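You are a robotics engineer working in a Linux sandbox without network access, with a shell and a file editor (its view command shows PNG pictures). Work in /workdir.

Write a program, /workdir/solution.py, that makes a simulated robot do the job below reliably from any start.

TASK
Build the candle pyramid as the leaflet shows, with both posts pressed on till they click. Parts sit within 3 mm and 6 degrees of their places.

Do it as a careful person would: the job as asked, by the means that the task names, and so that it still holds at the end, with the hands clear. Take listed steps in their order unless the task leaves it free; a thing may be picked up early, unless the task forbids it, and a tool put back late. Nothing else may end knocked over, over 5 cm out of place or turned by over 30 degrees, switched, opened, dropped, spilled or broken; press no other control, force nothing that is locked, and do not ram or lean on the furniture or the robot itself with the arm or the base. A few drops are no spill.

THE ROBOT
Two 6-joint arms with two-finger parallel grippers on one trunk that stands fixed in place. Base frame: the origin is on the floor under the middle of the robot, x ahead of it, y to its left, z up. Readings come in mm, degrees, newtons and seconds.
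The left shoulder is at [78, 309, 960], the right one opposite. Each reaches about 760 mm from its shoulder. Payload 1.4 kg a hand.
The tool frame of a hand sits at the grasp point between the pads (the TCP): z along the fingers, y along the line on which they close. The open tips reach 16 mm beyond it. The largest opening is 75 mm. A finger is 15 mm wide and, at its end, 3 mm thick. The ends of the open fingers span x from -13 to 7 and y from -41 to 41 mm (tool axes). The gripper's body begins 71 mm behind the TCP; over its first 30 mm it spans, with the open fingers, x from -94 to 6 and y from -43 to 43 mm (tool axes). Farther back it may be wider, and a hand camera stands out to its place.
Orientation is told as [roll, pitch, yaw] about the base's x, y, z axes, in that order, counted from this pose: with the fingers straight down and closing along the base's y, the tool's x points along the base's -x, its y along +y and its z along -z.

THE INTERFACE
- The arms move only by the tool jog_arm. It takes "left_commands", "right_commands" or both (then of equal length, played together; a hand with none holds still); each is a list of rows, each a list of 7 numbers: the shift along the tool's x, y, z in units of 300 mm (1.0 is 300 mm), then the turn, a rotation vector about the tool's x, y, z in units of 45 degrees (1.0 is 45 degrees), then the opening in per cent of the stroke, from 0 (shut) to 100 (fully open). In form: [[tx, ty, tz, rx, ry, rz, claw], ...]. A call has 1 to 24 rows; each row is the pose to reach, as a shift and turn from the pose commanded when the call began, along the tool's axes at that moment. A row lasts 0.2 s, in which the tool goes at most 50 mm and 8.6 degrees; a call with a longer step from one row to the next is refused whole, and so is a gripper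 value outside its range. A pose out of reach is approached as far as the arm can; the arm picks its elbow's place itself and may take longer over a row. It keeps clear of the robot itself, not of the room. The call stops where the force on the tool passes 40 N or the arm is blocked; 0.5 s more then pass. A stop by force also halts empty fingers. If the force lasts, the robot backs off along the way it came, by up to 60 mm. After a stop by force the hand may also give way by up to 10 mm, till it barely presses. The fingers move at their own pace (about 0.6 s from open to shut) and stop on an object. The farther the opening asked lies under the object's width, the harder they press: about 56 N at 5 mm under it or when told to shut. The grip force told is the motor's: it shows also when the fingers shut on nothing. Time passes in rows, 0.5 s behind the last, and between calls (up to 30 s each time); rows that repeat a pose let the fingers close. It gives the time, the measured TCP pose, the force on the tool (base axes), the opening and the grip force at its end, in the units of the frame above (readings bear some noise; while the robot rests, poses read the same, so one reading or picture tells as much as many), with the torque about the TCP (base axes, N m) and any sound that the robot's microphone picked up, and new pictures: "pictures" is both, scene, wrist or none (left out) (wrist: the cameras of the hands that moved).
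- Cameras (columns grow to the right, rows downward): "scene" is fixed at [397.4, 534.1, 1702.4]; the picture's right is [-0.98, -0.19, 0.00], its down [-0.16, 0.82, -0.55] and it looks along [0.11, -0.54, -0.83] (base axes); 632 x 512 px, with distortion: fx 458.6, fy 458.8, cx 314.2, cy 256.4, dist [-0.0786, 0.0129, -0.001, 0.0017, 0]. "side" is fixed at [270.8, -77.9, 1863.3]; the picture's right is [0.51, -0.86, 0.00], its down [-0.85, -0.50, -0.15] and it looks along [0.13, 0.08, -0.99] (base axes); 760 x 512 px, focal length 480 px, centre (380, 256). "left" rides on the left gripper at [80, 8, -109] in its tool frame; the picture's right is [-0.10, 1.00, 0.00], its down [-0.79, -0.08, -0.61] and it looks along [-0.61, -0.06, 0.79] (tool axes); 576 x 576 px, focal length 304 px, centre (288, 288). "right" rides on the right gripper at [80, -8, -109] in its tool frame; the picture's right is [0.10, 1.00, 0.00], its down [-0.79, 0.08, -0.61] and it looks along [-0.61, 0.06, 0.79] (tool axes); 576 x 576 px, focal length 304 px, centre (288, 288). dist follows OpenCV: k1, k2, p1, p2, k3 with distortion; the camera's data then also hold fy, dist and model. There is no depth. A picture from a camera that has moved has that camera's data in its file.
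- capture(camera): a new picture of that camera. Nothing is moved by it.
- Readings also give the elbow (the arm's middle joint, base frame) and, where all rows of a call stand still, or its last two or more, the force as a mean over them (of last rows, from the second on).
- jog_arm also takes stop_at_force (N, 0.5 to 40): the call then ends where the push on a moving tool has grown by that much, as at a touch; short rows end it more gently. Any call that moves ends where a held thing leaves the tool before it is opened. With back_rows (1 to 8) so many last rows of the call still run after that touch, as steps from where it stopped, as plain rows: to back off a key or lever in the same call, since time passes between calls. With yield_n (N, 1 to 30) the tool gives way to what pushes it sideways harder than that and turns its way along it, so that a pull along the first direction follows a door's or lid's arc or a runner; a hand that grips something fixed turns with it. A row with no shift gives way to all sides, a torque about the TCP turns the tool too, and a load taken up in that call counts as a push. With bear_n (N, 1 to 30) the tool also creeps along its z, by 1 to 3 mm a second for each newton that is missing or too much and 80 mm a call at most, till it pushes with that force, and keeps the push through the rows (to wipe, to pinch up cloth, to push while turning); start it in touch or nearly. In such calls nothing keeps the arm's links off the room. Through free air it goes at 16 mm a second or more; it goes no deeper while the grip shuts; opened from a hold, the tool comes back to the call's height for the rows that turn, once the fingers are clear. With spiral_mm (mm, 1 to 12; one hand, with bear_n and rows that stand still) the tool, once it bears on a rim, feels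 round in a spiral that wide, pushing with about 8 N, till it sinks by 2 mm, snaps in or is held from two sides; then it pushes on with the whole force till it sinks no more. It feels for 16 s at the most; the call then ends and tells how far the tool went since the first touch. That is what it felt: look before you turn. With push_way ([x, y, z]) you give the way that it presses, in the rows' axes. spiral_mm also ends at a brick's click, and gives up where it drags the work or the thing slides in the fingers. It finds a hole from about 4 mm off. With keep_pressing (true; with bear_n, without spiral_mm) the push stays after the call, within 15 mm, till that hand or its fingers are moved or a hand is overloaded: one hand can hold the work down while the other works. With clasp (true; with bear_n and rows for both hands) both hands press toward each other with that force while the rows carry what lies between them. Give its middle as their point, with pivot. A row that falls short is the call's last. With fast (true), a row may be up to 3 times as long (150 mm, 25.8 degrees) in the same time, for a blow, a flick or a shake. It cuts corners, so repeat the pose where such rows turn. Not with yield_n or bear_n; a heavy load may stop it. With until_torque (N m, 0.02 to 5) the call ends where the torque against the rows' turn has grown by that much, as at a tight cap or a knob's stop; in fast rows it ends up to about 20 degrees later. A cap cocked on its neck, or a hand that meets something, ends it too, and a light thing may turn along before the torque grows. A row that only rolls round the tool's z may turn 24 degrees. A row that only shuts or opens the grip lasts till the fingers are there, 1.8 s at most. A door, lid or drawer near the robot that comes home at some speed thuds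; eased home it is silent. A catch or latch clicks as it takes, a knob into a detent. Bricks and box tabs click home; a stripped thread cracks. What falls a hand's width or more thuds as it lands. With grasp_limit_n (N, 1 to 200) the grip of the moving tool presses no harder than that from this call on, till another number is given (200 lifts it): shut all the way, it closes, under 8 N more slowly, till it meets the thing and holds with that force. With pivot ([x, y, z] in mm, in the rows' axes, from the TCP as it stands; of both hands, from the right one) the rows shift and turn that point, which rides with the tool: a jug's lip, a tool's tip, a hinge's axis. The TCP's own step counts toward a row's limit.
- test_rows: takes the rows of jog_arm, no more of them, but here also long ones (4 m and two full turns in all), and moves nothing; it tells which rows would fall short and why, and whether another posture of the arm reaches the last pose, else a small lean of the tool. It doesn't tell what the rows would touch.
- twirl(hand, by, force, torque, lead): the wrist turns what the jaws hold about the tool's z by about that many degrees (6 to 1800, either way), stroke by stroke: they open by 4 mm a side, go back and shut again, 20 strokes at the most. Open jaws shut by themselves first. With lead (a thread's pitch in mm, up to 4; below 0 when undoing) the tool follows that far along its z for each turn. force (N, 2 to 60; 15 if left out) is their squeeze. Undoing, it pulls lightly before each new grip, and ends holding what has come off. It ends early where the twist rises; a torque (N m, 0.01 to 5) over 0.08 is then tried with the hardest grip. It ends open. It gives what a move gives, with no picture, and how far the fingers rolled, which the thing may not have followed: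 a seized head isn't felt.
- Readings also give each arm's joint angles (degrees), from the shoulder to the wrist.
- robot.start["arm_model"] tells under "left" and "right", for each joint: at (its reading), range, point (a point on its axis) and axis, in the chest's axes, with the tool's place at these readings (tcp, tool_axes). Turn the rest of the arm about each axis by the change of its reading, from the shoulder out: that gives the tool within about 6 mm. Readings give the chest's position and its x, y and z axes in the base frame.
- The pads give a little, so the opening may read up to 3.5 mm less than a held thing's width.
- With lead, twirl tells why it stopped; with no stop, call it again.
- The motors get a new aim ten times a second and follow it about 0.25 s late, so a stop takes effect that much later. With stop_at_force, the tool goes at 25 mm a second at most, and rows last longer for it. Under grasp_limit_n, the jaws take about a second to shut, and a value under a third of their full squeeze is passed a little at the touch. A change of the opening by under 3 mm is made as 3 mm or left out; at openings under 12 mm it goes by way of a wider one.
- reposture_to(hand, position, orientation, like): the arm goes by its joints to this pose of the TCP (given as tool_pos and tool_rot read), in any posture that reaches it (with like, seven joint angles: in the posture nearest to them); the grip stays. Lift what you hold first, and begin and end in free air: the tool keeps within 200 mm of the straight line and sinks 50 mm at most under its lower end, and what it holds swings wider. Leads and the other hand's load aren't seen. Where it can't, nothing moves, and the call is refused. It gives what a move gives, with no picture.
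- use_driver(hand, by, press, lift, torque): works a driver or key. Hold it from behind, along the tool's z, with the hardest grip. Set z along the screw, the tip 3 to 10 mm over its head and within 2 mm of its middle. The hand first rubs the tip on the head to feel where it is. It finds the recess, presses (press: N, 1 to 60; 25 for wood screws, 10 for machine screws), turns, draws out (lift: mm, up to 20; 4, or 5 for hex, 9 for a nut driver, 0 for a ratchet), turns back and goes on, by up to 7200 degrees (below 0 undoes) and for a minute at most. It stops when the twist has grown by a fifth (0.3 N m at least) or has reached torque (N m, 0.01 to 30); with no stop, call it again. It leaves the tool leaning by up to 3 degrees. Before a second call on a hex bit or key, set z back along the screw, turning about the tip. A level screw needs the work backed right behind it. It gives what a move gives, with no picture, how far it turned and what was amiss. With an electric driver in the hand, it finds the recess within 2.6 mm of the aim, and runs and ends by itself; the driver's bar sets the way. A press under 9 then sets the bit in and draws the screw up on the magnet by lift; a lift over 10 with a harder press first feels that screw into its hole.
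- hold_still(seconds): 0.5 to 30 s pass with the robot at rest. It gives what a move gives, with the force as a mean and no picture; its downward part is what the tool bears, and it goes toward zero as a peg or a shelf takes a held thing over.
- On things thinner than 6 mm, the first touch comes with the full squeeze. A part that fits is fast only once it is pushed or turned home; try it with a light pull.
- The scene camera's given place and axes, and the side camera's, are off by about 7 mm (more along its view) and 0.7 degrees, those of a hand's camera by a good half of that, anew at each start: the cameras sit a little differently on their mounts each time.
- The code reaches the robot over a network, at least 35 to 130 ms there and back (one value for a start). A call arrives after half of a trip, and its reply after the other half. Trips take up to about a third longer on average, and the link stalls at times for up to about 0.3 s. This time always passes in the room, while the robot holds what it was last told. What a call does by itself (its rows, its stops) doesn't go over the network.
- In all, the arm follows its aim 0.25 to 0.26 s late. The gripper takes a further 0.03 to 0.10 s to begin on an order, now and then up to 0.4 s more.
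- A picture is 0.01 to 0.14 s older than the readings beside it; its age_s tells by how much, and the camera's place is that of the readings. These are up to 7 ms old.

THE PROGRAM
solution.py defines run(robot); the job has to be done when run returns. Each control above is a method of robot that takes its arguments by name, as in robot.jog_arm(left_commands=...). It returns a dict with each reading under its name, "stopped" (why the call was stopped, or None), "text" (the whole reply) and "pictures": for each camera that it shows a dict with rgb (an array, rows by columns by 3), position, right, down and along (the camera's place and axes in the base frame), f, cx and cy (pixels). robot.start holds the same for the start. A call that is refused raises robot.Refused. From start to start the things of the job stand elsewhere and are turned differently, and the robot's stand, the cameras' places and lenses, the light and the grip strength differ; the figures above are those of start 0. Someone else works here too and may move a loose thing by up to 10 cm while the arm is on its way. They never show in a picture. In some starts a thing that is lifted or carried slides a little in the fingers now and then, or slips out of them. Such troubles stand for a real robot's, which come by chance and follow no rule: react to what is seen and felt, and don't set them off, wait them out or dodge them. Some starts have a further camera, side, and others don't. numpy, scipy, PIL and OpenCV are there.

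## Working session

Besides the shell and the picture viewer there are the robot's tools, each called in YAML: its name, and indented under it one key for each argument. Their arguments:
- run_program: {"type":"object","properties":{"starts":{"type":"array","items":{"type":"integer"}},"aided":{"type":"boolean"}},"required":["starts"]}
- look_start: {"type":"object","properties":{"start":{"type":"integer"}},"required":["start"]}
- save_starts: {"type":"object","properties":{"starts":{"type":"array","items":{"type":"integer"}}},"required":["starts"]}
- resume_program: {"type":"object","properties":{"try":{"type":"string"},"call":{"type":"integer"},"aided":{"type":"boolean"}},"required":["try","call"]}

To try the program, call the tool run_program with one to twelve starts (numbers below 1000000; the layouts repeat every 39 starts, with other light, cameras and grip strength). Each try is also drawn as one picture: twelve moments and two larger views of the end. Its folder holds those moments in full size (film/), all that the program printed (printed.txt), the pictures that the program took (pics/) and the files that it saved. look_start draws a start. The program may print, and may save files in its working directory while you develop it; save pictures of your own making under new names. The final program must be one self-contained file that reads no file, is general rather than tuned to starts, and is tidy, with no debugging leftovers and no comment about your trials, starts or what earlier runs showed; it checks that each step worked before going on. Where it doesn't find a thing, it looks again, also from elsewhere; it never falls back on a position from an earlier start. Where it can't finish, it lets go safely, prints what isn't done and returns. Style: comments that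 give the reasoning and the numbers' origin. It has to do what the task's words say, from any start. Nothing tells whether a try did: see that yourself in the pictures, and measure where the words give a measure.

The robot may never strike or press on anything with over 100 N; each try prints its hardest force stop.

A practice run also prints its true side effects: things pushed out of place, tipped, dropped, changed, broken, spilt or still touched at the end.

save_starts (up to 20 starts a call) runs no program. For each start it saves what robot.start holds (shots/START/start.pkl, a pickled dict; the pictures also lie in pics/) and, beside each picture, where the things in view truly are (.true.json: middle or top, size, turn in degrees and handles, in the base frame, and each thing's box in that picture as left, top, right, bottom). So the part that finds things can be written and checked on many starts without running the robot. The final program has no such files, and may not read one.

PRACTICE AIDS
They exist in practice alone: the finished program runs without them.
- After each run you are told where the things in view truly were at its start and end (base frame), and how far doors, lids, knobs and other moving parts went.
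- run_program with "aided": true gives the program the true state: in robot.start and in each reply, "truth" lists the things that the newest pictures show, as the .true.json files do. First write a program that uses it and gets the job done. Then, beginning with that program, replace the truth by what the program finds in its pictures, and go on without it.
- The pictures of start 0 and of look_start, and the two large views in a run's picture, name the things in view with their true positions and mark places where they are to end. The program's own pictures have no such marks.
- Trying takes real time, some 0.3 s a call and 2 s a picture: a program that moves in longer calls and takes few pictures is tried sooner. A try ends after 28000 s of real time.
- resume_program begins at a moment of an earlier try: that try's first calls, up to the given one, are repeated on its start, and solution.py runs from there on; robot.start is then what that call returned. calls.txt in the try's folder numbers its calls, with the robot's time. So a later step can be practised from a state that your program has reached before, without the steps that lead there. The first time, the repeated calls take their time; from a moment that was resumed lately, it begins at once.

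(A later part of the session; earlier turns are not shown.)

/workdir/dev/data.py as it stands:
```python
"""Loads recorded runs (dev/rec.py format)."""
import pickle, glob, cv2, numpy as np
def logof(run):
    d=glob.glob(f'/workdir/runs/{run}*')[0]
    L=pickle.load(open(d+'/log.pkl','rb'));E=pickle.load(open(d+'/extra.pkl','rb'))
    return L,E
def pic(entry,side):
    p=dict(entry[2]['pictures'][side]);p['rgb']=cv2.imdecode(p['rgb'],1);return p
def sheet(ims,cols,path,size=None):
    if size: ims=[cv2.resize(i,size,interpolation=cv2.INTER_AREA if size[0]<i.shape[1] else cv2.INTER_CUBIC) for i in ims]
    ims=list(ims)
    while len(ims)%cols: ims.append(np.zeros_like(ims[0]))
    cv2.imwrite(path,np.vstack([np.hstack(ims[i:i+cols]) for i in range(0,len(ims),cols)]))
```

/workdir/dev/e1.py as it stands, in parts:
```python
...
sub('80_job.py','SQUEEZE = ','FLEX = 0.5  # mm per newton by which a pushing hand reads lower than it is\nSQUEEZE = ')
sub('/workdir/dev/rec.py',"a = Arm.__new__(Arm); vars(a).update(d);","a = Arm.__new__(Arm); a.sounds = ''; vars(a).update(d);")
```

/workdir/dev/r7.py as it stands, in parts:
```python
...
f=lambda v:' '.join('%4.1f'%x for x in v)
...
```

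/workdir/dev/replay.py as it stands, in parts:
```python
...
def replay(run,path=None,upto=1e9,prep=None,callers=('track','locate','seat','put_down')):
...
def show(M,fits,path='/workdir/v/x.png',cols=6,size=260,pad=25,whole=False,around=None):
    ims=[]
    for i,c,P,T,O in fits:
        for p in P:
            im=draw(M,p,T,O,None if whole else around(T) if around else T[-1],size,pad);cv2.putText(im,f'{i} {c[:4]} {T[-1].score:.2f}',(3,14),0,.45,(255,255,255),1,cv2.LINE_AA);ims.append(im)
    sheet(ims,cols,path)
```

```bash
cd /workdir && cat src/60_bench.py
```

```text
# --------------------------------------------------------------------------------------------
# The bench: what stands where, and how the arms get about
# --------------------------------------------------------------------------------------------

# Large things come first, as they hide the small ones.
PARTS = {TURNTABLE: 1, FAN: 1, POST: 2, SPINDLE: 1, CANDLE: 4, BAR: 1, SINGER: 3, CUP: 4}
# Hand poses (x, y, yaw, tilt) from which the left camera covers its half of the table.
SURVEY = [(240, 500, 10, 0), (360, 480, 10, 10), (450, 380, 0, 25), (340, 340, 0, 5),
          (450, 190, -15, 25), (360, 170, -15, 10), (260, 170, -15, 0), (220, 330, 0, 0)]
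SURVEY_HEIGHT = 985  # the tips then pass 35 mm over the spindle, the tallest loose thing
PARKED = np.array([-35.0, -22, 112, 62, 90, 0])
MARGIN = 22  # kept in fast moves, which stray by up to about 10 mm


def cell(points):
    """Index into maps of the GROUND grid."""
    index = np.round((points[..., :2] - GROUND[0, 0, :2]) / 3).astype(int)
    return tuple(np.moveaxis(np.clip(index, 0, np.subtract(GROUND.shape[:2], 1)), -1, 0))


def spheres(arm, q, width, loaded=True):
    """All of an arm's spheres and the points of its load, as centres and radii."""
    groups = arm_spheres(arm, q, width)
    if arm.load and loaded:
        skin = arm.load.kind.skin
        groups.append((carry(arm.links(q)[2] @ arm.grip, skin), np.zeros(len(skin))))
    return np.concatenate([c for c, _ in groups], -2), np.concatenate([r for _, r in groups])


class Bench:
    def __init__(self, robot):
        self.robot, self.arms = robot, [Arm(robot, side) for side in ("left", "right")]
        self.things, self.base = [], None
        # Until the table has been searched, all of it counts as full of tall things.
        self.floor = np.full(GROUND.shape[:2], TRAY + SPINDLE.height - 5)
        self.room = np.zeros(GROUND.shape[:2])

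    def other(self, arm):
        return self.arms[arm is self.arms[0]]

    def built(self):
        return [self.base] + [thing for thing in self.things if thing.host]

    def loose(self, kind):
        return [thing for thing in self.things if thing.kind is kind and not thing.host]

    def look(self, arm):
        raw = self.robot.capture(camera=arm.side)["pictures"][arm.side]
        arm.note_pose(camera_pose(raw) @ inv(arm.given_mount))
        if arm.load:
            arm.load.pose = arm.tool @ arm.grip
        return Picture(arm, raw, self.arms)

    def clearance(self, arm, q, width, handled=None):
        """For a stack of postures, the distances from things and from the ground; the robot's own
        parts count as things. In planning for a thing to be handled, that thing, any load and the
        other arm, which can make way, are left out."""
        centres, radii = spheres(arm, q, width, not handled)
        x, y, z = np.moveaxis(centres, -1, 0)
        # The slab that the arms stand on gets a wide berth, since the robot enforces its own.
        slab = np.hypot(np.maximum(x - 150, 0), np.maximum(abs(z - 825) - 27, 0))
        shoulders = np.maximum(np.hypot(x - 60, abs(y) - 300) - 60, z - 1020)
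        room = np.minimum(np.minimum(0.6 * (slab - radii), shoulders - radii).min(1), 50)
        for thing in self.things:
            if thing is not handled and thing is not arm.load:
                near = norm(centres - thing.middle(), axis=2) - radii < thing.extent() + room[:, None]
                if near.any():
                    distances = np.full(near.shape, np.inf)
                    distances[near] = thing.distance(centres[near])
                    room = np.minimum(room, (distances - radii).min(1))
        if not handled:
            other = self.other(arm)
            room = np.minimum(room, apart((centres, radii), spheres(other, other.q, other.width)))
        return room, (z - radii - self.floor[cell(centres)]).min(1)

    def free(self, arm, q):
        """The room that an arm as it is, with its load, would have in a stack of postures."""
        return np.minimum(*self.clearance(arm, q, arm.width))

    def route(self, arm, goal):
        """The shortest chain of joint-space lines to a posture that keeps the margin, or as much
        of it as its ends allow. Lines are only checked once a shortest chain uses them."""
        ends = np.array([arm.q, goal])
        tools, rooms = arm.links(ends)[2], self.free(arm, ends)
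        lifted, allowed = arm.angles(shift(z=np.array([[15, 35, 60, 100, 150, 210]]).T) @ tools)
        bent = (ends[:, None] + list(product((-14, 0, 14), (-45, -28, -14, -5), (-20, 0, 20, 40),
                                             (-30, 0, 30), [0], [0]))).reshape(-1, 6)
        vias = np.r_[lifted[allowed], bent[((bent > LOWEST) & (bent < HIGHEST)).all(1)]]

        def clear(q):
            away = cdist(arm.links(q)[2][:, :3, 3], tools[:, :3, 3])
            return self.free(arm, q) > np.minimum((rooms - 1.5 + 0.12 * away).min(1), MARGIN)
        nodes = np.r_[ends, vias[clear(vias)]]
        places = arm.links(nodes)[2][:, :3, 3]
        lengths = cdist(places, places) + 2 * cdist(nodes, nodes)
        costs, checked = lengths + 80, set()
        for _ in range(600):
            before, chain = dijkstra(costs, indices=0, return_predecessors=True)[1], [1]
            while chain[0] > 0:
                chain.insert(0, before[chain[0]])
            if chain[0] < 0:
                break
            for i, j in sorted(set(zip(chain, chain[1:])) - checked):
                if not clear(np.linspace(nodes[i], nodes[j], 3 + int(lengths[i, j] / 14))).all():
                    costs[i, j] = costs[j, i] = np.inf
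                    break
                checked.add((i, j))
            else:
                return nodes[chain[1:]]
        raise Hitch(f"the {arm.side} arm finds no clear way")

    def travel(self, arm, goal, rest=3):
        *vias, goal = self.route(arm, goal)
        for q in vias:
            arm.follow([q], 36)
        arm.follow([goal], 36, rest)

    def park(self, arm):
        if abs(arm.q - PARKED).max() > 5:
            self.travel(arm, PARKED, rest=0)

    def viewpoints(self, arm, target, ranges):
        """Free postures in which the camera has a target in the part of its picture that the
        fingers leave open."""
        yaw, tilt, far, above, aside = np.transpose(list(product(
            np.arange(-130, 71, 12) * arm.sign, range(-8, 73, 10), ranges, (14, 27), (-18, 0, 18))))
        tools = hand_pose((0, 0, 0), yaw, tilt)
        eyes = tools @ arm.mount @ turn("x", above) @ turn("y", aside)
        tools[:, :3, 3] = target - eyes[:, :3, 2] * far[:, None] - eyes[:, :3, 3]
        q, allowed = arm.angles(tools)
        return q[allowed][self.free(arm, q[allowed]) > MARGIN + 3]

    def best_view(self, arm, points, ranges, beside=None, spare=None):
        """Goes to where the camera sees most of some points, from close by and across the sight
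        line from an earlier camera. spare is a posture that the other arm is going to take."""
        target, other = points.mean(0), self.other(arm)
        q = self.viewpoints(arm, target, ranges)
        if spare is not None:
            q = q[apart(spheres(arm, q, arm.width), spheres(other, spare, STROKE)) > MARGIN]
        eyes = (arm.links(q)[2] @ arm.mount)[:, :3, 3]
        starts, ends = np.tile(points, (len(q), 1)), np.repeat(eyes, len(points), 0)
        hidden = np.any([thing.hides(starts, ends) for thing in self.things], 0)
        ways = (ends - starts) / norm(ends - starts, axis=1, keepdims=True)
        for centres, radii in arm_spheres(other, other.q, other.width):
            along = np.maximum(ways @ centres.T - (ways * starts).sum(1, keepdims=True), 0)
            hidden |= (cdist(starts, centres) ** 2 - along ** 2 < (1.25 * radii + 2) ** 2).any(1)
        ranges = norm(eyes - target, axis=1)
        merits = (1.05 - hidden.reshape(len(q), len(points)).mean(1)) / ranges
        if beside is not None:
            merits *= 0.1 + norm(np.cross(eyes - target, beside - target), axis=1) / ranges / norm(beside - target)
        for best in np.argsort(-merits * (1 - norm(q - arm.q, axis=1) / 1500))[:12:4]:
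            with suppress(Hitch):
                return self.travel(arm, q[best])
        raise Hitch(f"the {arm.side} camera finds no viewpoint")

    def inspect(self, place):
        """Close pictures of a place from two sides, as far as the nearer arm gets there."""
        arm, pictures = self.arms[int(place[1] < 0)], []
        self.park(self.other(arm))
        with suppress(Hitch):
            for _ in range(2):
                self.best_view(arm, place + circle(22, 8), (200, 250, 310, 380),
                               pictures[0].pose[:3, 3] if pictures else None)
                pictures.append(self.look(arm))
        return pictures

    def tour(self):
        """Pictures of the whole table, from those of the survey poses that are free."""
        pictures = []
        for arm in self.arms:
            self.park(self.other(arm))
            for x, y, yaw, tilt in SURVEY:
                q = arm.angles(hand_pose((x, y * arm.sign, SURVEY_HEIGHT), yaw * arm.sign, tilt))[0]
                if self.free(arm, q[None])[0] > MARGIN:
                    self.travel(arm, q)
                    pictures.append(self.look(arm))
        return pictures

    def sight(self, pictures, sightings):
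        """Adds the base's pose in each picture that shows it well, and calibrates by them all."""
        for picture in pictures:
            picture.refresh()
            seen = sight_base(picture, self.base.pose if self.things else None)
            if picture not in sightings and seen.score > 0.5:
                self.base = self.base or Thing(BASE, shift(*seen.pose[:2, 3], TABLE)
                                               @ turn("z", bearing(seen.pose[:, 0])))
                flipped = seen.pose[:3, 0] @ self.base.pose[:3, 0] < 0
                sightings[picture] = inv(picture.pose) @ seen.pose @ turn("z", 180 * flipped)
        if not sightings:
            raise Hitch("the pyramid's base is not to be seen")
        calibrate(self.arms, sightings.items(), self.base)
        self.things = [self.base]

    def survey(self):
        """Calibrates both arms on the base, then finds the parts and the trays."""
        pictures, sightings = self.tour(), {}
        for arm in self.arms:
            find_mount(arm, [each for each in pictures if each.arm is arm])
        self.sight(pictures, sightings)
        for arm in self.arms[::-1]:
            self.park(self.other(arm))
            # Postures that differ as much as can be tell the joints' errors apart.
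            choice = self.viewpoints(arm, self.base.middle(), (300, 350, 410))
            chosen = [choice[np.argmin(norm(choice - choice.mean(0), axis=1))]]
            while len(chosen) < 6:
                scale = np.array([2, 2, 2, 1, 1, 0.6])
                chosen.append(choice[cdist(choice * scale, chosen * scale).min(1).argmax()])
            while chosen:
                self.travel(arm, chosen.pop(cdist([arm.q], chosen).argmin()))
                pictures.append(self.look(arm))
        for _ in range(2):
            self.sight([each for each in pictures if each not in sightings], sightings)
        for picture in pictures:
            picture.refresh()
        for arm in self.arms:
            balance_colours(arm, pictures, self.base)
        for kind in PARTS:
            self.find(pictures, kind)
            if len(self.loose(POST) + self.loose(SPINDLE)) == 3:
                self.floor[:] = TRAY + CANDLE.height + 10  # what is still unknown is no taller
        self.map_floor(pictures)

    def find(self, pictures, kind):
        """Adds the best matches for those things of a kind that are not accounted for. A weak
        match is looked at from close by first."""
        missing = PARTS[kind] - sum(thing.kind is kind for thing in self.things)
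        matches = []
        for place in candidates(pictures, kind, self.things)[:missing + 14] if missing else []:
            mark = place[None] + (0, 0, np.mean(kind.marks))
            if all(thing.distance(mark)[0] > 0 for thing in self.things):
                matches.append(recognise(pictures, kind, place, self.things))
            if sum(match.score > 0.6 for match in matches) > missing:
                break
        doubtful = [match for match in matches if 0.15 < match.score < 0.6]
        while missing and matches:
            match = max(matches, key=lambda thing: thing.score)
            matches.remove(match)
            if any(thing.distance(match.middle()[None])[0] < 1 for thing in self.things):
                continue
            if match in doubtful:
                place = carry(match.pose, (0, 0, np.mean(kind.marks)))
                pictures += self.inspect(place)
                matches.append(recognise(pictures, kind, place, self.things))
            elif match.score > 0.36:
                missing -= 1
                self.things.append(match)
                if kind in HOLDERS and lean(match.pose) < 10:
                    self.things.append(Thing(HOLDERS[kind], shift(*match.pose[:2, 3], TRAY)))

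    def map_floor(self, pictures):
        """Tells trays from table by colour; hidden ground is taken to be like the nearest seen."""
        shares = []
        for colour, height in (("grey", TABLE), ("wood", TRAY)):
            ayes, views = votes(pictures, GROUND.reshape(-1, 3) + (0, 0, height - GROUND_LEVEL), colour, self.things)
            shares.append(cv2.GaussianBlur((ayes / (views + 0.3)).reshape(GROUND.shape[:2]), (0, 0), 0.8))
        table, tray = shares[0] > 0.55, cv2.morphologyEx(
            np.uint8(shares[1] > 0.45), cv2.MORPH_OPEN, np.ones((4, 4))) > 0
        hidden = cv2.dilate(np.uint8(views.reshape(table.shape) < 1), np.ones((5, 5))) > 0
        strange = cv2.morphologyEx(np.uint8(~(table | tray | hidden)), cv2.MORPH_OPEN, np.ones((5, 5))) > 0
        tray = tray[tuple(distance_transform_edt(~(table | tray), return_indices=True)[1])]
        self.floor = np.where(cv2.dilate(np.uint8(tray), np.ones((2, 2))), TRAY, TABLE)
        # The room's floor may look like the table, so only the ground among the things is trusted.
        rims = np.concatenate([thing.middle() + circle(thing.kind.radius + 25, 16) for thing in self.things])
        among = cv2.fillConvexPoly(np.zeros(tray.shape, np.uint8),
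                                   cv2.convexHull(np.int32(cell(rims)[::-1]).T), 1) > 0
        # How far the ground around each place is flat and bare.
        self.room = 3 * sum(distance_transform_edt(among & ~strange & level) for level in (tray, ~tray))


def apart(first, second):
    """The least distance between a stack of sphere sets and one other set, less a berth of 15 mm."""
    (centres, radii), (others, sizes) = first, second
    pairs = cdist(centres.reshape(-1, 3), others) - sizes
    return (pairs.min(1).reshape(centres.shape[:2]) - radii).min(1) - 15
```

```bash
cd /workdir && cat src/70_plan.py src/80_job.py
```

```text
# --------------------------------------------------------------------------------------------
# Planning: which arm holds a thing how, and where it is put down on the way
# --------------------------------------------------------------------------------------------

# Per kind: the height of the grip on the axis, how far toward the fingertips that point lies, the
# thickness there, and a cost for the less secure grips.
GRIPS = {CUP: [(21, 10, 19.2, 0), (24, 10.5, 19.2, 0.3), (12, 8, 34, 1), (12, 11, 34, 1.5)],
         TURNTABLE: [(29, 7, 17.6, 0)],
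         SINGER: [(20, 8, 18.2, 0), (25, 9, 17.8, 0.3), (23, 12, 18, 0.6)],
         CANDLE: [(50, 7, 14, 0), (52, 12, 14, 1)],
         POST: [(130, 4, 19.8, 0), (105, 4, 19.8, 0.4), (130, 11, 19.8, 1)],
         BAR: [(8, 10, 24, 0), (10, 10, 24, 0.2), (12, 10, 24, 0.5)],
         SPINDLE: [(160, 10, 13.6, 0), (160, 12, 13.6, 0.6)],
         FAN: [(28, 9, 17.2, 0), (30.5, 10, 17.2, 0.3)]}
GAP = 6  # the least room between an open finger and the thing
HOVER = 20  # between the fingertips and a thing's top, or a thing and its seat, at the first look
EXTRA_MOVE = 5  # the cost of putting a thing down and taking it anew


class Holds:
    """The ways to hold a kind. A hold fixes the tool to the thing, but for a spin about the thing's
    axis, which is chosen anew at each place. pads is the point of the tool that meets the thing."""

    def __init__(self, kind):
        pitches = range(-148, 149, 4) if len(kind.rests) > 1 else range(-40, 61, 4)
        holds = [(height, 0, beyond, width, cost, 0, 0, pitch)
                 for height, beyond, width, cost in GRIPS[kind] for pitch in pitches]
        if kind is BAR:
            # Across its width, at some offset along it. Far from the arms that is out of reach; then
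            # the fingertips' lower corners pinch its bush, which can be done from any side.
            holds = [(*hold[:4], hold[4] + (offset / 60) ** 2, offset, 90, hold[7])
                     for hold in holds for offset in range(-60, 61, 20)]
            holds += [(16, 4, 14.5, 14.6, 2.5, 0, yaw, pitch)
                      for yaw in range(0, 180, 12) for pitch in range(24, 53, 4)]
        height, aside, beyond, width, cost, offset, yaw, pitch = np.transpose(holds)
        pads = shift(aside, 0, beyond)
        tools = shift(0, offset, height) @ turn("z", yaw) @ turn("y", -pitch) @ FINGERS_DOWN @ inv(pads)
        thing, fits = Thing(kind, np.eye(4)), aside > 0
        for number, (tool, thickness) in enumerate(zip(tools, width)):
            hand = np.concatenate(hand_spheres(thickness + 4))
            fits[number] |= (thing.distance(carry(tool, hand[:, :3])) - hand[:, 3]).min() > 0.7
        self.tools, self.pads, self.widths, self.costs = tools[fits], pads[fits, :3, 3], width[fits], cost[fits]
        self.spins = turn("z", np.arange(0, 360, 180 if kind is BAR else 12))


HOLDS = {kind: Holds(kind) for kind in GRIPS}


def levelled(pose):
    """A round thing's pose, spun about its axis so that its y axis is level."""
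    return shift(*pose[:3, 3]) @ turn("z", bearing(pose[:, 2])) @ turn("y", lean(pose))


def rise_over(thing, pose, tools):
    """How far above its grip the hand waits, so that the fingertips are over the thing's top."""
    top = carry(pose, thing.kind.skin)[:, 2].max()
    return np.maximum(top - tools[..., 2, 3], 5) + 12 + HOVER


def efforts(bench, arm, thing, pose, depth=None, only=slice(None)):
    """Per hold, the cost of having it on a thing at a pose, and the tool pose that goes with it.
    depth is how far the thing is to be lowered into a seat; None means that it is to be taken."""
    holds = HOLDS[thing.kind]
    tools = (pose if thing.kind.period else levelled(pose)) @ holds.spins @ holds.tools[only, None]
    widths = np.broadcast_to(holds.widths[only, None], tools.shape[:2]) + 2 * GAP
    rises = np.maximum(rise_over(thing, pose, tools), (depth or 0) + HOVER)
    q, allowed = arm.angles(tools)
    high, reached = arm.angles(shift(z=rises) @ tools)
    allowed &= reached & (tools[..., 2, 2] < -0.17)
    # Near its joints' limits, and with the elbow nearly straight, an arm is hard to steer.
    slack = np.min([q - LOWEST, HIGHEST - q, high - LOWEST, HIGHEST - high], 0) / (8, 8, 25, 8, 20, 12)
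    costs = 2 * (np.maximum(1 - slack, 0) ** 2).sum(-1) + ((q[..., 4] - 90) / 70) ** 2 + (q[..., 5] / 130) ** 2
    costs += ((lean(tools @ FINGERS_DOWN) - 10) / 40) ** 2
    costs[~allowed] = np.inf
    for postures in (q, (q + high) / 2, high):
        for width in np.unique(widths):
            pick = np.isfinite(costs) & (widths == width)
            if pick.any():
                things, ground = bench.clearance(arm, postures[pick], width, thing)
                costs[pick] += np.where((things < 2.5) | (ground < 0.5), np.inf, 3 * np.maximum(
                    1 - things / 14, 0) ** 2 + np.maximum(1 - ground / 4, 0) ** 2)
    best = np.arange(len(costs)), costs.argmin(1)
    return costs[best], tools[best]


def stops(bench, thing, rests):
    """Poses in which a thing could be put down: on bare, flat ground, well spread, near the robot."""
    needed = thing.kind.radius + 12 if rests == thing.kind.rests[:1] else thing.extent() + 12
    places = GROUND[::4, ::4][bench.room[::4, ::4] > needed] * (1, 1, 0)
    places[:, 2] = bench.floor[cell(places)]
    room = np.min([other.distance(places + (0, 0, height)) for other in bench.things if other is not thing
                   for height in (5, 20)], 0) - thing.kind.radius
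    merits = np.minimum(room, 60) - norm(abs(places[:, :2]) - (350, 200), axis=1) / 8
    poses = []
    while len(poses) < 150 and (room > 15).any():
        place = places[np.where(room > 15, merits, -np.inf).argmax()]
        room[norm(places - place, axis=1) < 45 + 12 * len(rests)] = 0
        for tilt, rise in rests:
            for yaw in range(0, 360, 45) if tilt else range(0, 180, 30) if thing.kind is BAR else [0]:
                pose = turn("z", yaw) @ turn("y", tilt)
                poses.append(shift(*place + (0, 0, rise) - carry(pose, (0, 0, thing.kind.height / 2)) * (1, 1, 0)) @ pose)
    return poses


def plan(bench, things, goal, depth):
    """The first move of the cheapest way to get one of some like things to a goal pose, as (thing,
    arm, hold, stop). stop is None if the move ends at the goal; stops are tried if that is poor."""
    def both(thing, pose, depth):
        return np.array([efforts(bench, arm, thing, pose, depth)[0] for arm in bench.arms]
                        ) + HOLDS[thing.kind].costs / 2
    end = both(things[0], goal, depth)
    thing, start = min(((thing, both(thing, thing.pose, None) + thing.failures) for thing in things),
                       key=lambda pair: (pair[1] + np.minimum(end, 7)).min())
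    poses, tables = [None], [end]
    for rests in ([], thing.kind.rests[:thing.kind is not SPINDLE], thing.kind.rests[1:2]):
        for pose in stops(bench, thing, rests) if rests else []:
            poses.append(pose)
            tables.append(both(thing, pose, 0))
        onward = np.r_[0, np.full(len(poses) - 1, np.inf)]
        for _ in range(3):
            arriving = (tables + onward[:, None, None]).min(0)
            onward[1:] = EXTRA_MOVE + (tables + arriving).min((1, 2))[1:]
        totals = start + tables + onward[:, None, None]
        if totals.min() < (20 if len(poses) > 1 or thing.kind is SPINDLE else 8):
            break
    trace("plan", thing.kind.name, thing.middle(), lean(thing.pose), totals.min())
    if not np.isfinite(totals.min()):
        raise Hitch(f"no arm can bring a {thing.kind.name} to its place")
    stop, side, hold = np.unravel_index(totals.argmin(), totals.shape)
    return thing, bench.arms[side], hold, poses[stop]


# --------------------------------------------------------------------------------------------
# Handling the parts
# --------------------------------------------------------------------------------------------

# The leaflet's steps: each part, what it sits on, where on that, and how deep it goes in.
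STEPS = [(CUP, BASE, [(*ring, 22) for ring in RINGS], 8),
         (TURNTABLE, BASE, [(0, 0, 28)], 14),
         (SINGER, TURNTABLE, [(*peg, 6.6) for peg in SINGER_PEGS], 9),
         (CANDLE, CUP, [(0, 0, 13)], 14),
         (POST, BASE, [(*peg, 22) for peg in POST_PEGS], 14),
         (BAR, BASE, [(0, 0, 172.3)], 19.7),
         (SPINDLE, BASE, [(0, 0, 42)], 148),
         (FAN, SPINDLE, [(0, 0, 155)], 14)]
FLEX = 0.5  # mm per newton by which a pushing hand reads lower than it is
SQUEEZE = {CANDLE: 18, POST: 200}  # newtons; wax is soft, and a post is pressed on by friction


class Lost(Hitch):
    """A thing is not where it was thought to be."""

    def __init__(self, thing):
        super().__init__(f"a {thing.kind.name} is not where it was")
        self.thing = thing


class Builder(Bench):
    def locate(self, arm, thing, across):
        """Fits a loose thing to a new close picture, in which it may be so many mm off."""
        pictures, trial = [self.look(arm)], Thing(thing.kind, thing.pose)
        others = [other for other in self.things if other is not thing]
        if across > 3:
            snap(pictures, trial, others, 6)
        fit(pictures, [trial], [resting(trial, across, 1.2, 0.5 if lean(trial.pose) < 4 else 4)], others)
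        trace("  locate", trial.middle() - thing.middle(), trial.score)
        if trial.score < 0.33:
            raise Lost(thing)
        thing.pose = trial.pose

    def open_around(self, arm, thing, tool, width):
        """Opens the fingers wider than the least gap as long as the neighbours stay as far off."""
        q = arm.angles(tool)[0][None]
        arm.set_width(width + 2 * max(spare for spare in (GAP, 9, 13) if spare == GAP or self.clearance(
            arm, q, width + 2 * spare, thing)[0][0] > spare - 3))

    def take(self, arm, thing, hold):
        holds = HOLDS[thing.kind]
        width, point = holds.widths[hold], holds.pads[hold]
        tool = efforts(self, arm, thing, thing.pose, only=[hold])[1][0]
        relative, rise = inv(thing.pose) @ tool, rise_over(thing, thing.pose, tool)
        self.open_around(arm, thing, tool, width)
        self.travel(arm, arm.angles(shift(z=rise) @ tool)[0])
        self.locate(arm, thing, 5)
        arm.wind_up(thing.pose @ relative, 2, PLUMB)
        arm.descend(thing.pose @ relative, point, 2)
        self.locate(arm, thing, 2)
        arm.descend(thing.pose @ relative, point)
        trace("  at", gap(arm.tool, thing.pose @ relative, carry(arm.tool, point)))
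        arm.squeeze(SQUEEZE.get(thing.kind, 35))
        trace("  width", arm.width, width)
        if not width - 5.5 < arm.width < width + 2:
            raise Hitch(f"the fingers closed to {arm.width:.0f} mm on the {thing.kind.name}")
        # The pads centre the thing and square it up.
        grip = inv(arm.tool) @ thing.pose
        middle = carry(grip @ relative, point)
        across = (0, 1, 0) - grip[1, 2] * grip[:3, 2]
        if thing.kind is BAR and not point[0]:
            across = grip[:3, 0] * np.sign(grip[1, 0])
        arm.grip = nudged(grip, np.r_[0, -middle[1], 0, np.degrees(np.cross(across, (0, 1, 0)))], middle)
        arm.load, arm.hold = thing, hold
        arm.slide(shift(z=rise) @ arm.tool)

    def release(self, arm):
        """Lets go and rises clear."""
        arm.relax()
        thing = arm.load
        thing.pose, arm.load = arm.tool @ arm.grip, None
        self.open_around(arm, thing, arm.tool, HOLDS[thing.kind].widths[arm.hold])
        arm.slide(shift(z=rise_over(thing, thing.pose, arm.tool)) @ arm.tool)

    def in_hand(self, arm):
        """The mover for a held thing: it may slide along the pads and swing between them."""
        return [arm.load], arm.tool @ shift(z=8), (2.5, 0.5, 2.5, 1, 5, 1)

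    def riders(self, host):
        return [host] + [rider for thing in self.things if thing.host is host for rider in self.riders(thing)]

    def track(self, pictures, host, arm=None):
        """Fits the pyramid, the part that is built on and what an arm holds to pictures from both
        hands. All ends up relative to the first camera, so the arms' own errors drop out."""
        def movers():
            return [(self.built(), self.base.pose, (3, 3, 2, 0.4, 0.4, 1.5))] + [
                ([each], each.pose, (2, 2, 2, 0.3, 0.3, 0.3)) for each in pictures[1:]]
        frame = [thing for thing in self.built() if thing.kind in (BASE, POST, BAR) or thing is host]
        fit(pictures, frame, movers(), self.things, (5, 3, 2))
        plays = [(self.riders(host), host.pose, (0.6, 0.6, 0.5, 0.7, 0.7, 4))] * (host is not self.base)
        held = [arm.load] if arm else []
        fit(pictures, frame + held, movers() + plays + [self.in_hand(arm) for _ in held],
            self.things, (4, 3, 2, 1.5, 1, 1))
        if arm:
            arm.grip = inv(arm.tool) @ arm.load.pose

    def over(self, arm, pose, depth):
        """Carries the load to above a pose. Returns its spin about the pose's axis."""
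        thing = arm.load
        cost, tool = efforts(self, arm, thing, pose, depth, [arm.hold])
        if not np.isfinite(cost[0]):
            raise Hitch(f"the {thing.kind.name}'s place is blocked")
        spin = turn("z", bearing((inv(pose) @ tool[0] @ arm.grip)[:, 1]) - 90)
        if thing.kind is BAR:
            spin = turn("z", 180 * (spin[0, 0] < 0))
        self.travel(arm, arm.before(shift(z=depth + 4) @ tool[0], 3.2))
        return spin

    def put_down(self, arm, pose):
        """Sets the load on the ground and finds how it has come to rest."""
        thing = arm.load
        pose = pose @ self.over(arm, pose, 0)
        fit([self.look(arm)], [thing], [self.in_hand(arm)], self.things, (4, 3, 2, 1.5, 1, 1))
        arm.grip = inv(arm.tool) @ thing.pose
        point = carry(arm.grip, (0, 0, 0 if lean(pose) < 5 else thing.kind.height / 2))
        goal = shift(z=-2) @ pose @ inv(arm.grip)
        arm.wind_up(goal, 2, PLUMB)
        for stages in (2, 1):
            arm.descend(goal, point, stages)
        self.release(arm)
        self.locate(arm, thing, 5)

    def seat(self, arm, host, place, depth):
        """Puts the load into its seat while the other hand's camera watches from the side."""
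        thing, watcher = arm.load, self.other(arm)
        steering = TURNING if thing.kind is BAR else STEERING
        spin = self.over(arm, self.place(host, place), depth)

        def goal(height):
            return self.place(host, place) @ shift(z=height) @ spin @ inv(arm.grip)

        def look():
            self.track([self.look(arm), self.look(watcher)], host, arm)
            trace("  look", miss(depth), self.base.score, host.score, thing.score)

        def miss(height):
            return gap(goal(height), arm.tool, carry(arm.tool, arm.grip[:3, 3]))

        def descend(height, stages=1, steering=steering, newtons=0):
            arm.descend(goal(height), arm.grip[:3, 3], stages, steering, newtons)
        mouth = carry(self.place(host, place), np.r_[circle(13, 8, depth + 2), circle(16, 8, depth + 20)])
        self.best_view(watcher, mouth, (220, 260, 310, 370), (arm.tool @ arm.mount)[:3, 3],
                       arm.angles(goal(0))[0])
        look()
        arm.sounds, inside = "", max(depth - 20, 0)
        for _ in range(8):
            arm.wind_up(goal(depth + 1), 3.2, steering)
            for stages in (3, 2):
                descend(depth + 1, stages)
                look()
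            descend(depth + 1)
            trace("  mouth", miss(depth))
            if miss(depth)[2] > 4:
                descend(depth)
                trace("  mouth", miss(depth))
            # The wrist rests while the foot enters, so that a chamfer can steer it.
            descend(depth - 6, steering=SHOULDER)
            trace("  sunk", miss(depth))
            for newtons in (0, 2, 4, 6):
                if miss(inside)[2] + FLEX * newtons < 1.5 or norm(miss(0)[:2]) > 5:
                    break
                descend(inside - 2, newtons=newtons)
                trace("  again", miss(depth))
            arm.relax()
            trace("  relaxed", miss(depth))
            if miss(depth)[2] < -4 and norm(miss(0)[:2]) < 5:
                break
            arm.slide(shift(z=15) @ arm.tool)
        else:
            raise Hitch(f"the {thing.kind.name} does not go in")
        if thing.kind is SPINDLE:
            for height in (45, 32, 0):
                arm.slide(goal(height))
                look()
        for newtons in (8, 14, 20, 25, 30, 33) if thing.kind is POST else ():
            if "snap" in arm.sounds:
                break
            arm.press(arm.grip[:3, 3], newtons)
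            trace("  press", newtons, miss(0), arm.sounds)
        self.release(arm)
        pictures = [self.look(arm), self.look(watcher)]
        self.track(pictures, host)
        trials = [Thing(thing.kind, pose) for pose in (thing.pose, self.place(host, place) @ spin)]
        for trial in trials:
            fit(pictures, [trial], [([trial], trial.pose, (3, 3, 3, 5, 5, 5))],
                [other for other in self.things if other is not thing])
        thing.pose = max(trials, key=lambda trial: trial.score).pose
        offset = inv(self.place(host, place)) @ thing.pose
        trace("  result", offset[:3, 3], lean(offset), [trial.score for trial in trials], arm.sounds)
        thing.host, thing.seat = host, place

    def place(self, host, place):
        """A seat's pose. It is upright and turned like the base, whatever its host's turn."""
        return shift(*carry(host.pose, place) - self.base.pose[:3, 3]) @ self.base.pose

    def vacancy(self):
        """The next seat to fill: in the leaflet's order, and within a step the far ones first."""
        for kind, host_kind, places, depth in STEPS:
            filled = [(thing.host, thing.seat) for thing in self.things if thing.kind is kind]
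            seats = [(host, place) for host in self.built() if host.kind is host_kind
                     for place in places if (host, place) not in filled]
            if seats:
                return kind, *max(seats, key=lambda seat: self.place(*seat)[0, 3]), depth

    def advance(self, kind, host, place, depth):
        """Makes the next move toward filling a seat."""
        thing, arm, hold, stop = plan(self, self.loose(kind), self.place(host, place), depth)
        trace(" ", arm.side, "tilt", lean(HOLDS[kind].tools[hold] @ FINGERS_DOWN), "stop" * (stop is not None), "call", len(self.robot.log))
        self.park(self.other(arm))
        self.take(arm, thing, hold)
        if stop is None:
            self.seat(arm, host, place, depth)
        else:
            self.put_down(arm, stop)
```

```bash
cd /workdir && cat runs/026_start0/printed.txt | cut -c1-220; cat exp/e7.py dev/rec.py dev/build.py dev/replay.py dev/ed.py
```

```text
plan post [641.3 -223.9 833.9] 0.19 1.74
  right tilt 44.00  call 1
  locate [-0.4 -0.7 -1.2] 0.74
  locate [-0.6 0.3 -0.2] 0.62
  at [-0.2 -0.4 -0.9 -0.6 0.1 0.0]
  width 18.60 19.80
  look [-14.3 -1.0 24.4 1.0 0.9 1.9] 0.57 0.57 0.62
  look [-4.3 4.4 27.1 1.5 -0.6 1.0] 0.56 0.56 0.60
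  look [-2.1 2.6 14.6 0.8 -0.3 0.3] 0.52 0.52 0.62
  mouth [2.1 3.2 4.9 0.5 -0.6 -0.1]
  mouth [1.3 -0.2 -0.4 -0.1 -0.3 -0.4]
  sunk [-0.0 -1.1 -1.3 -0.3 -0.0 -0.4]
  again [-1.4 1.5 -12.6 -0.2 0.6 -0.2]
  again [-1.7 1.4 -13.5 -0.4 0.5 -0.2]
  again [-1.8 1.7 -13.5 -0.4 0.6 -0.2]
  again [-1.2 0.3 -14.5 -0.4 0.6 -0.4]
  relaxed [-0.9 0.8 -12.5 -0.3 0.4 -0.2]
  press 8 [0.0 0.9 2.0 -0.2 0.4 -0.2] 
  press 14 [-2.2 1.3 0.1 -0.3 0.5 -0.2] snap
  result [-0.1 0.9 -0.6] 0.23 (0.64 0.63) snap
plan post [638.5 -303.2 835.1] 0.27 1.13
  right tilt 40.00  call 43
  locate [0.5 -2.2 -1.3] 0.68
  locate [0.2 -0.4 -1.0] 0.61
  at [-0.4 -0.5 -2.2 0.1 0.2 -0.3]
  width 18.60 19.80
  look [-13.0 6.3 25.9 1.6 -0.2 0.8] 0.56 0.56 0.59
  look [-5.7 6.3 20.9 1.0 -0.3 1.0] 0.54 0.54 0.59
  look [0.2 3.5 14.3 0.2 -0.8 0.4] 0.50 0.50 0.58
  mouth [-1.1 -0.1 0.7 -0.6 0.2 -0.1]
  sunk [-1.4 0.8 -1.8 -0.6 0.3 0.1]
  again [-1.8 0.5 -12.5 -0.9 0.8 0.0]
  again [-1.2 0.1 -12.9 -0.9 0.8 -0.1]
  again [-1.6 1.2 -13.3 -0.9 0.8 -0.1]
  again [-2.1 1.7 -13.9 -0.9 0.9 -0.1]
  relaxed [-1.4 1.5 -11.9 -0.8 0.7 -0.1]
  press 8 [-1.3 2.0 2.1 -0.6 0.6 -0.0] 
  press 14 [-1.3 3.4 2.3 -0.7 0.6 0.1] 
  press 20 [-1.4 3.0 2.1 -0.6 0.3 -0.0] 
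  press 25 [-1.5 0.5 1.2 -0.6 0.4 -0.2] snap
  result [-0.6 0.2 -0.2] 0.02 (0.60 0.60) snap
plan bar [555.3 -251.7 758.8] 0.75 3.72
  right tilt 40.00  call 83
  locate [0.7 -1.8 -0.6] 0.61
  locate [-0.4 -0.4 -0.2] 0.56
  at [-1.4 -1.6 -2.2 0.2 0.7 -0.4]
  width 14.60 14.60
  look [-15.2 -2.3 38.4 1.3 1.0 -0.6] 0.58 0.58 0.73
  look [-9.6 -1.2 9.6 -0.4 0.7 1.2] 0.56 0.56 0.72
  look [-4.4 0.1 8.8 -0.1 -0.2 0.3] 0.52 0.52 0.70
  mouth [-1.4 0.2 0.9 -0.8 -0.3 0.1]
  sunk [-0.1 2.2 -1.1 -0.7 -0.5 0.3]
  again [-2.0 1.6 -17.0 -1.4 1.0 0.2]
  again [-2.0 0.8 -19.9 -1.6 1.2 0.1]
  again [-1.5 0.6 -20.0 -1.6 1.2 0.2]
  again [-2.0 1.3 -20.9 -1.6 1.3 0.3]
  relaxed [-2.9 2.1 -19.1 -1.6 1.2 0.4]
  result [-0.6 -0.6 0.3] 0.35 (0.42 0.43) 
plan spindle [639.2 -389.8 839.3] 0.90 3.72
  right tilt 56.00  call 121
  locate [-1.3 -0.2 -0.7] 0.66
  locate [0.2 1.0 -0.7] 0.78
  at [-0.5 1.7 -3.8 -0.1 0.5 0.4]
  width 12.80 13.60
  look [-19.0 1.0 34.6 1.5 -1.3 2.5] 0.00 0.00 0.78
  look [-9.8 0.8 19.4 0.6 -0.5 1.1] 0.00 0.00 0.76
  look [-2.9 0.2 15.4 0.2 -1.0 0.4] 0.00 0.00 0.75
  mouth [-1.4 -0.3 1.8 -0.4 -0.0 0.3]
  sunk [-0.8 -0.0 -9.3 -0.8 0.8 0.3]
  again [-3.1 -0.9 -21.8 -1.4 2.0 0.3]
  relaxed [-3.0 -0.6 -22.3 -1.4 2.1 0.3]
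  look [-9.7 -1.3 15.9 0.4 -0.4 0.5] 0.00 0.00 0.75
  look [-7.5 0.7 4.1 -0.1 0.3 0.3] 0.00 0.00 0.73
  mouth [-0.2 0.3 3.5 -0.2 -0.6 -0.5]
  sunk [0.2 0.6 -4.2 -0.6 0.0 -0.7]
  again [-1.4 0.5 -21.8 -1.2 1.6 -0.6]
  relaxed [-1.3 0.8 -22.0 -1.2 1.6 -0.6]
  look [-3.0 0.1 -108.1 0.2 0.3 -0.2] 0.07 0.07 0.71
  look [-0.7 0.3 -115.4 0.1 0.1 0.3] 0.28 0.28 0.71
  look [-1.9 -2.1 -142.7 -0.3 0.2 0.3] 0.32 0.32 0.73
  result [-0.6 -0.3 5.3] 0.51 (0.69 0.37) 
plan fan [613.8 221.4 769.9] 0.31 2.44
  left tilt 48.00  call 176
  locate [1.5 1.7 0.2] 0.57
  locate [0.0 -1.2 -0.4] 0.48
  at [1.9 -1.3 2.0 0.0 -0.4 0.2]
  width 16.80 17.20
  look [-14.0 -0.4 40.7 -2.3 0.1 -1.7] 0.00 0.66 0.54
  look [-8.4 -0.0 21.5 -0.5 0.8 -1.5] 0.30 0.59 0.52
  look [-7.1 1.0 13.2 -0.5 0.4 -0.6] 0.49 0.52 0.54
  mouth [-1.2 0.7 1.8 0.1 -0.0 0.1]
  sunk [-0.7 -0.4 -3.5 0.2 0.2 0.0]
  again [1.3 0.1 -3.9 0.1 0.0 0.2]
  again [0.4 -2.2 -4.3 0.1 0.1 -0.1]
  again [0.9 -1.1 -5.0 0.3 0.2 0.1]
  again [0.7 -0.7 -5.8 0.5 0.2 0.2]
  relaxed [-0.0 -1.9 -3.1 0.1 -0.0 -0.0]
  look [-7.2 2.4 15.2 -0.3 0.8 -0.9] 0.50 0.51 0.59
  look [-5.2 1.6 12.5 -0.5 -0.1 -0.4] 0.43 0.54 0.57
  mouth [0.9 -0.2 8.0 -0.6 -1.0 0.1]
  mouth [0.0 1.4 0.9 -0.1 -0.1 -0.0]
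  sunk [-1.0 1.9 -3.8 0.3 0.5 0.0]
  again [0.6 0.1 -4.4 0.0 0.2 -0.1]
  again [0.5 0.3 -4.9 0.1 0.3 -0.2]
  again [1.0 0.7 -5.7 0.1 0.4 -0.0]
  again [1.0 1.3 -6.4 0.2 0.5 -0.1]
  relaxed [-0.6 -1.0 -3.8 0.1 0.2 -0.2]
  look [-8.7 1.6 18.5 0.1 1.7 -0.7] 0.48 0.53 0.57
  look [-4.2 0.3 13.5 -0.0 0.9 -0.1] 0.51 0.44 0.57
  mouth [-1.2 1.0 -0.2 0.9 1.0 0.6]
  sunk [-0.6 0.8 -2.7 1.0 1.2 0.6]
  again [1.7 -2.3 -3.7 0.6 0.8 0.3]
  again [2.2 -2.2 -4.1 0.7 0.7 0.4]
  again [2.4 -1.1 -4.7 0.8 0.9 0.5]
  again [0.9 -2.9 -5.8 0.7 1.1 0.2]
  relaxed [1.9 -2.2 -2.7 0.5 0.7 0.4]
  look [-11.7 1.3 18.6 -0.7 0.3 -0.9] 0.44 0.55 0.58
  look [-8.2 1.1 12.3 -0.6 -0.7 -0.5] 0.35 0.54 0.58
  mouth [-1.1 1.4 2.3 -0.1 -1.2 0.3]
  sunk [-0.3 0.8 -3.3 0.1 -1.0 0.4]
  again [-0.8 -2.4 -3.8 -0.1 -1.1 -0.0]
  again [-0.2 -1.7 -4.4 0.0 -1.1 0.2]
  again [1.0 0.1 -4.9 0.1 -1.1 0.3]
  again [-0.2 -1.1 -5.7 -0.0 -0.8 -0.0]
  relaxed [-0.8 -2.8 -2.6 -0.3 -1.1 -0.1]
  look [-8.3 0.5 17.7 -0.1 0.8 -1.7] 0.26 0.50 0.54
  look [-3.3 0.8 10.5 0.3 0.2 -0.7] 0.43 0.51 0.56
  mouth [1.4 -1.3 7.3 0.0 -0.6 -0.5]
  mouth [-0.4 -0.0 -4.1 0.8 0.7 -0.6]
  sunk [-0.5 0.0 -4.0 0.8 0.8 -0.6]
  again [0.7 -0.5 -4.6 0.7 0.5 -0.5]
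  again [1.0 -0.4 -5.1 0.7 0.6 -0.6]
  again [-0.0 -1.8 -5.9 0.8 0.7 -0.7]
  again [0.3 -0.8 -6.8 1.0 0.8 -0.6]
  relaxed [0.5 -1.0 -4.1 0.9 0.6 -0.5]
  result [0.1 -2.8 10.1] 0.65 (0.64 0.17) 
calls 278 pics 76 real 723 cpu 15
def run(robot):
    if 'STATE' in globals(): b=load_state(robot,STATE)
    else: b=Builder(robot);b.survey()
    last=None
    while v:=b.vacancy():
        if v[0] is not last: save_state(b,v[0].name+'.pkl');last=v[0]
        b.advance(*v)
    for a in b.arms: b.park(a)


# ---- dev harness: record every call and reply ----
import pickle as _pickle, traceback as _tb, time as _time
class _Rec:
    def __init__(s, robot):
        s._r = robot; s.start = robot.start; s.Refused = robot.Refused; s.log = [('start', {}, s._pack(robot.start))]
    def _pack(s, r):
        r = dict(r)
        if r.get('pictures'):
            r['pictures'] = {k: dict(v, rgb=cv2.imencode('.png', v['rgb'])[1]) for k, v in r['pictures'].items() if k in ('left', 'right')}
        return r
    def __getattr__(s, name):
        f = getattr(s._r, name)
        def call(**kw):
            try: r = f(**kw)
            except s.Refused as e:
                s.log.append((name, kw, dict(refused=str(e)))); raise
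            s.log.append((name, kw, s._pack(r))); return r
        return call
_run = run
EXTRA = []
def run(robot):
    np.set_printoptions(precision=1, suppress=True, linewidth=200)
    r = _Rec(robot); t = _time.time(); c = _time.process_time()
    try: _run(r)
    except Exception: print(_tb.format_exc()[-1500:])
    finally:
        _pickle.dump(r.log, open('log.pkl', 'wb')); _pickle.dump(EXTRA, open('extra.pkl', 'wb'))
        print('calls', len(r.log), 'pics', sum(n == 'capture' for n, _, _ in r.log), 'real %.0f cpu %.0f' % (_time.time() - t, _time.process_time() - c))

def _fmt(x):
    if isinstance(x, (float, np.floating)): return '%.2f' % x
    if isinstance(x, np.ndarray) and x.dtype.kind == 'f': return '[' + ' '.join('%.1f' % v for v in x.ravel()) + ']'
    if isinstance(x, (list, tuple)): return '(' + ' '.join(map(_fmt, x)) + ')'
    return str(x)
def trace(*a):
    print(*map(_fmt, a))
def load_state(robot, blob):
    import zlib, base64
    S = _pickle.loads(zlib.decompress(base64.b85decode(blob)))
    b = Builder.__new__(Builder); b.robot = robot; b.floor, b.room = S['floor'].astype(float), S['room'].astype(float)
    kinds = {(k.name, k.height): k for k in [BASE, *PARTS, *HOLDERS.values()]}
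    b.things = [Thing(kinds[t[:2]], t[2]) for t in S['things']]; b.base = b.things[0]
    for t, r in zip(b.things, S['things']): t.score, t.host, t.seat = r[3], None if r[4] is None else b.things[r[4]], r[5]
    b.arms = []
    for d, l in zip(S['arms'], S['loads']):
        a = Arm.__new__(Arm); a.sounds = ''; vars(a).update(d); a.robot = robot; a.load = None if l is None else b.things[l]; b.arms.append(a)
    b.call0 = S['call']
    for k, v in S.get('more', {}).items(): setattr(b, k, v)
    return b
def save_state(b, name='state.pkl'):
    idx = {id(t): i for i, t in enumerate(b.things)}
    _pickle.dump(dict(arms=[{k: v for k, v in vars(a).items() if k not in ('robot', 'load')} for a in b.arms],
        loads=[idx.get(id(a.load)) for a in b.arms], floor=b.floor, room=b.room, call=len(b.robot.log) - 1 + getattr(b, 'call0', 0),
        things=[(t.kind.name, t.kind.height, t.pose, t.score, idx.get(id(t.host)), t.seat) for t in b.things]), open(name, 'wb'))
"""build.py [exp/file.py | final]: concatenates src/*.py (+ experiment + recorder) into solution.py"""
import sys,glob,os
os.chdir('/workdir')
src=''.join(open(f).read() for f in sorted(glob.glob('src/*.py')))
open('dev/sol.py','w').write(src)
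a=sys.argv[1:]
if a==['lib']: sys.exit()
if a!=['final']:
    for f in [f for f in a if f.endswith('.pkl')]:
        import pickle,zlib,base64,numpy as np
        S=pickle.load(open(f,'rb'));S['floor']=S['floor'].astype(np.int16);S['room']=np.minimum(S['room'],250).astype(np.uint8);a.remove(f)
        src+='\nSTATE = '+repr(base64.b85encode(zlib.compress(pickle.dumps(S))))+'\n';print('resume at call',S['call'])
    src+=''.join('\n'+open(f).read() for f in a)+open('dev/rec.py').read()
else: src=src.rstrip()+'\n'
open('solution.py','w').write(src)
print(len(src.split('\n')),'lines')
"""replay(run, path=None): runs a solution offline on a recorded log. Returns module namespace; FITS holds (call, caller, pictures, things, others)."""
import pickle,glob,cv2,numpy as np,sys,copy,traceback,types,os
from data import sheet
class End(BaseException): pass
class Fake:
    class Refused(Exception): pass
    def __init__(s,L,upto):
        s.L=L;s.i=0;s.upto=upto;s.start=s.un(L[0][2]);s.log=[0];s.hook=None
    def un(s,r):
        r=dict(r)
        if r.get('pictures'): r['pictures']={k:dict(v,rgb=cv2.imdecode(v['rgb'],1)) for k,v in r['pictures'].items()}
        return r
    def __getattr__(s,n):
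        def f(**kw):
            s.i+=1;s.log.append(0)
            if s.i>=len(s.L) or s.i>s.upto: raise End('end of log')
            if s.L[s.i][0]!=n: raise End(f'diverged at {s.i}: {n} vs {s.L[s.i][0]}')
            if 'refused' in s.L[s.i][2]: raise s.Refused(s.L[s.i][2]['refused'])
            return s.un(s.L[s.i][2])
        return f
def folder(run): return glob.glob(f'/workdir/runs/{run}*')[0]
def replay(run,path=None,upto=1e9,prep=None,callers=('track','locate','seat','put_down')):
    d=folder(run);L=pickle.load(open(d+'/log.pkl','rb'));M=types.ModuleType('m')
    path=path or (d+'/solution.py' if os.path.exists(d+'/solution.py') else '/workdir/solution.py')
    exec(compile(open(path).read(),path,'exec'),M.__dict__);M.L=L;M.R=R=Fake(L,upto);M.FITS=[];f0=M.fit
    M.save_state=lambda *a,**k:None
    def fit(pictures,things,movers,others,*a,**k):
        r=f0(pictures,things,movers,others,*a,**k);c=sys._getframe(1).f_code.co_name
        if callers is None or c in callers: M.FITS.append((R.i,c,[copy.copy(p) for p in pictures],[copy.copy(t) for t in things],[copy.copy(t) for t in others if t not in things]))
        return r
    M.fit=fit
    if prep: prep(M)
    try: M._run(R)
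    except End as e: print(e)
    except Exception: print(traceback.format_exc()[-700:])
    return M
def draw(M,p,things,others,around=None,size=300,pad=25):
    im=np.ascontiguousarray(p.rgb[...,::-1]);uv=[p.edges(t,things+others)[1] for t in things]
    if around is None: lo,w=np.zeros(2),576
    else:
        u=p.project(M.carry(around.pose,around.kind.skin) if hasattr(around,'kind') else around)[0]
        lo,hi=u.min(0)-pad,u.max(0)+pad;w=(hi-lo).max();lo=(lo+hi)/2-w/2
    k=size/w;im=cv2.warpAffine(im,np.array([[k,0,-k*lo[0]],[0,k,-k*lo[1]]]),(size,size),flags=cv2.INTER_CUBIC)
    for n,u in enumerate(uv):
        for x in np.clip((u-lo)*k,-99,3000): cv2.circle(im,(int(x[0]*8),int(x[1]*8)),7,(255,255,0) if n==len(uv)-1 else (0,255,0),-1,cv2.LINE_AA,3)
    return np.ascontiguousarray(im[::-1,::-1])
def show(M,fits,path='/workdir/v/x.png',cols=6,size=260,pad=25,whole=False,around=None):
    ims=[]
    for i,c,P,T,O in fits:
        for p in P:
            im=draw(M,p,T,O,None if whole else around(T) if around else T[-1],size,pad);cv2.putText(im,f'{i} {c[:4]} {T[-1].score:.2f}',(3,14),0,.45,(255,255,255),1,cv2.LINE_AA);ims.append(im)
    sheet(ims,cols,path)
def sub(f,a,b):
    f='/workdir/src/'+f if '/' not in f else f
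    s=open(f).read();assert s.count(a)==1,(f,a[:80],s.count(a));open(f,'w').write(s.replace(a,b))
def fn(f,start,new,end=None):
    """replaces from the line beginning with `start` up to the next def/class of the same or lower indent"""
    import re
    f='/workdir/src/'+f if '/' not in f else f
    L=open(f).read().split('\n');i=[k for k,l in enumerate(L) if l.startswith(start)];assert len(i)==1,(start,i);i=i[0]
    ind=len(start)-len(start.lstrip());j=i+1
    while j<len(L) and not (L[j].strip() and len(L[j])-len(L[j].lstrip())<=ind): j+=1
    while L[j-1].strip()=='' : j-=1
    L[i:j]=new.rstrip('\n').split('\n') if new else []
    open(f,'w').write('\n'.join(L))
```

```bash
cd /workdir && cat dev/r7.py; cat > dev/r8.py <<'E'
import sys;sys.path.insert(0,'/workdir/dev')
from replay import *
import io,contextlib,pickle
with contextlib.redirect_stdout(io.StringIO()): M=replay('026',upto=215)
F=[f for f in M.FITS if f[0]>120 and f[1]=='track'][1::2]
print([f[0] for f in F])
show(M,[F[0],F[2],F[5],F[7],F[8],F[9]],cols=4,size=400,whole=True)
E
python dev/r8.py
```

```text
from replay import *
import io,contextlib,sys
D=[]
def prep(M):
    d0=M.Arm.descend;w0=M.Arm.wind_up
    def descend(a,goal,point,stages=1,steering=M.STEERING):
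        q0,l0=a.q,a.aim-a.q;e0=M.gap(a.tool,goal,M.carry(a.tool,point));d0(a,goal,point,stages,steering)
        w=np.array([1,1,1,0,0,0]);qq=a.q;a.q=q0;r=w[:,None]*a.rates(point)*steering;a.q=qq
        step=np.linalg.solve(r.T@r+.06*np.eye(6),r.T@(w*e0))/stages
        D.append(('d',M.R.i,a.load is not None,stages,l0,step,a.q-q0,a.aim-a.q))
    def wind(a,goal,stages,steering):
        q0=a.q;w0(a,goal,stages,steering);D.append(('w',M.R.i,a.load is not None,stages,0*q0,a.angles(goal)[0]-stages*M.RUN_IN*steering-q0,a.q-q0,a.aim-a.q))
    M.Arm.descend=descend;M.Arm.wind_up=wind;M.trace=lambda *a:None
with contextlib.redirect_stdout(io.StringIO()): M=replay(sys.argv[1],prep=prep)
pickle.dump(D,open('r7.pkl','wb'))
f=lambda v:' '.join('%4.1f'%x for x in v)
for d in [d for d in D if d[2]][int(sys.argv[2]):int(sys.argv[3])]: print(d[0],d[1],d[3],'| step',f(d[5][:5]),'| err',f((d[6]-d[5])[:5]),'| lead',f(d[7][:5]))
[138, 142, 145, 154, 157, 164, 167, 170, 175, 193, 197, 200, 212, 215]
```

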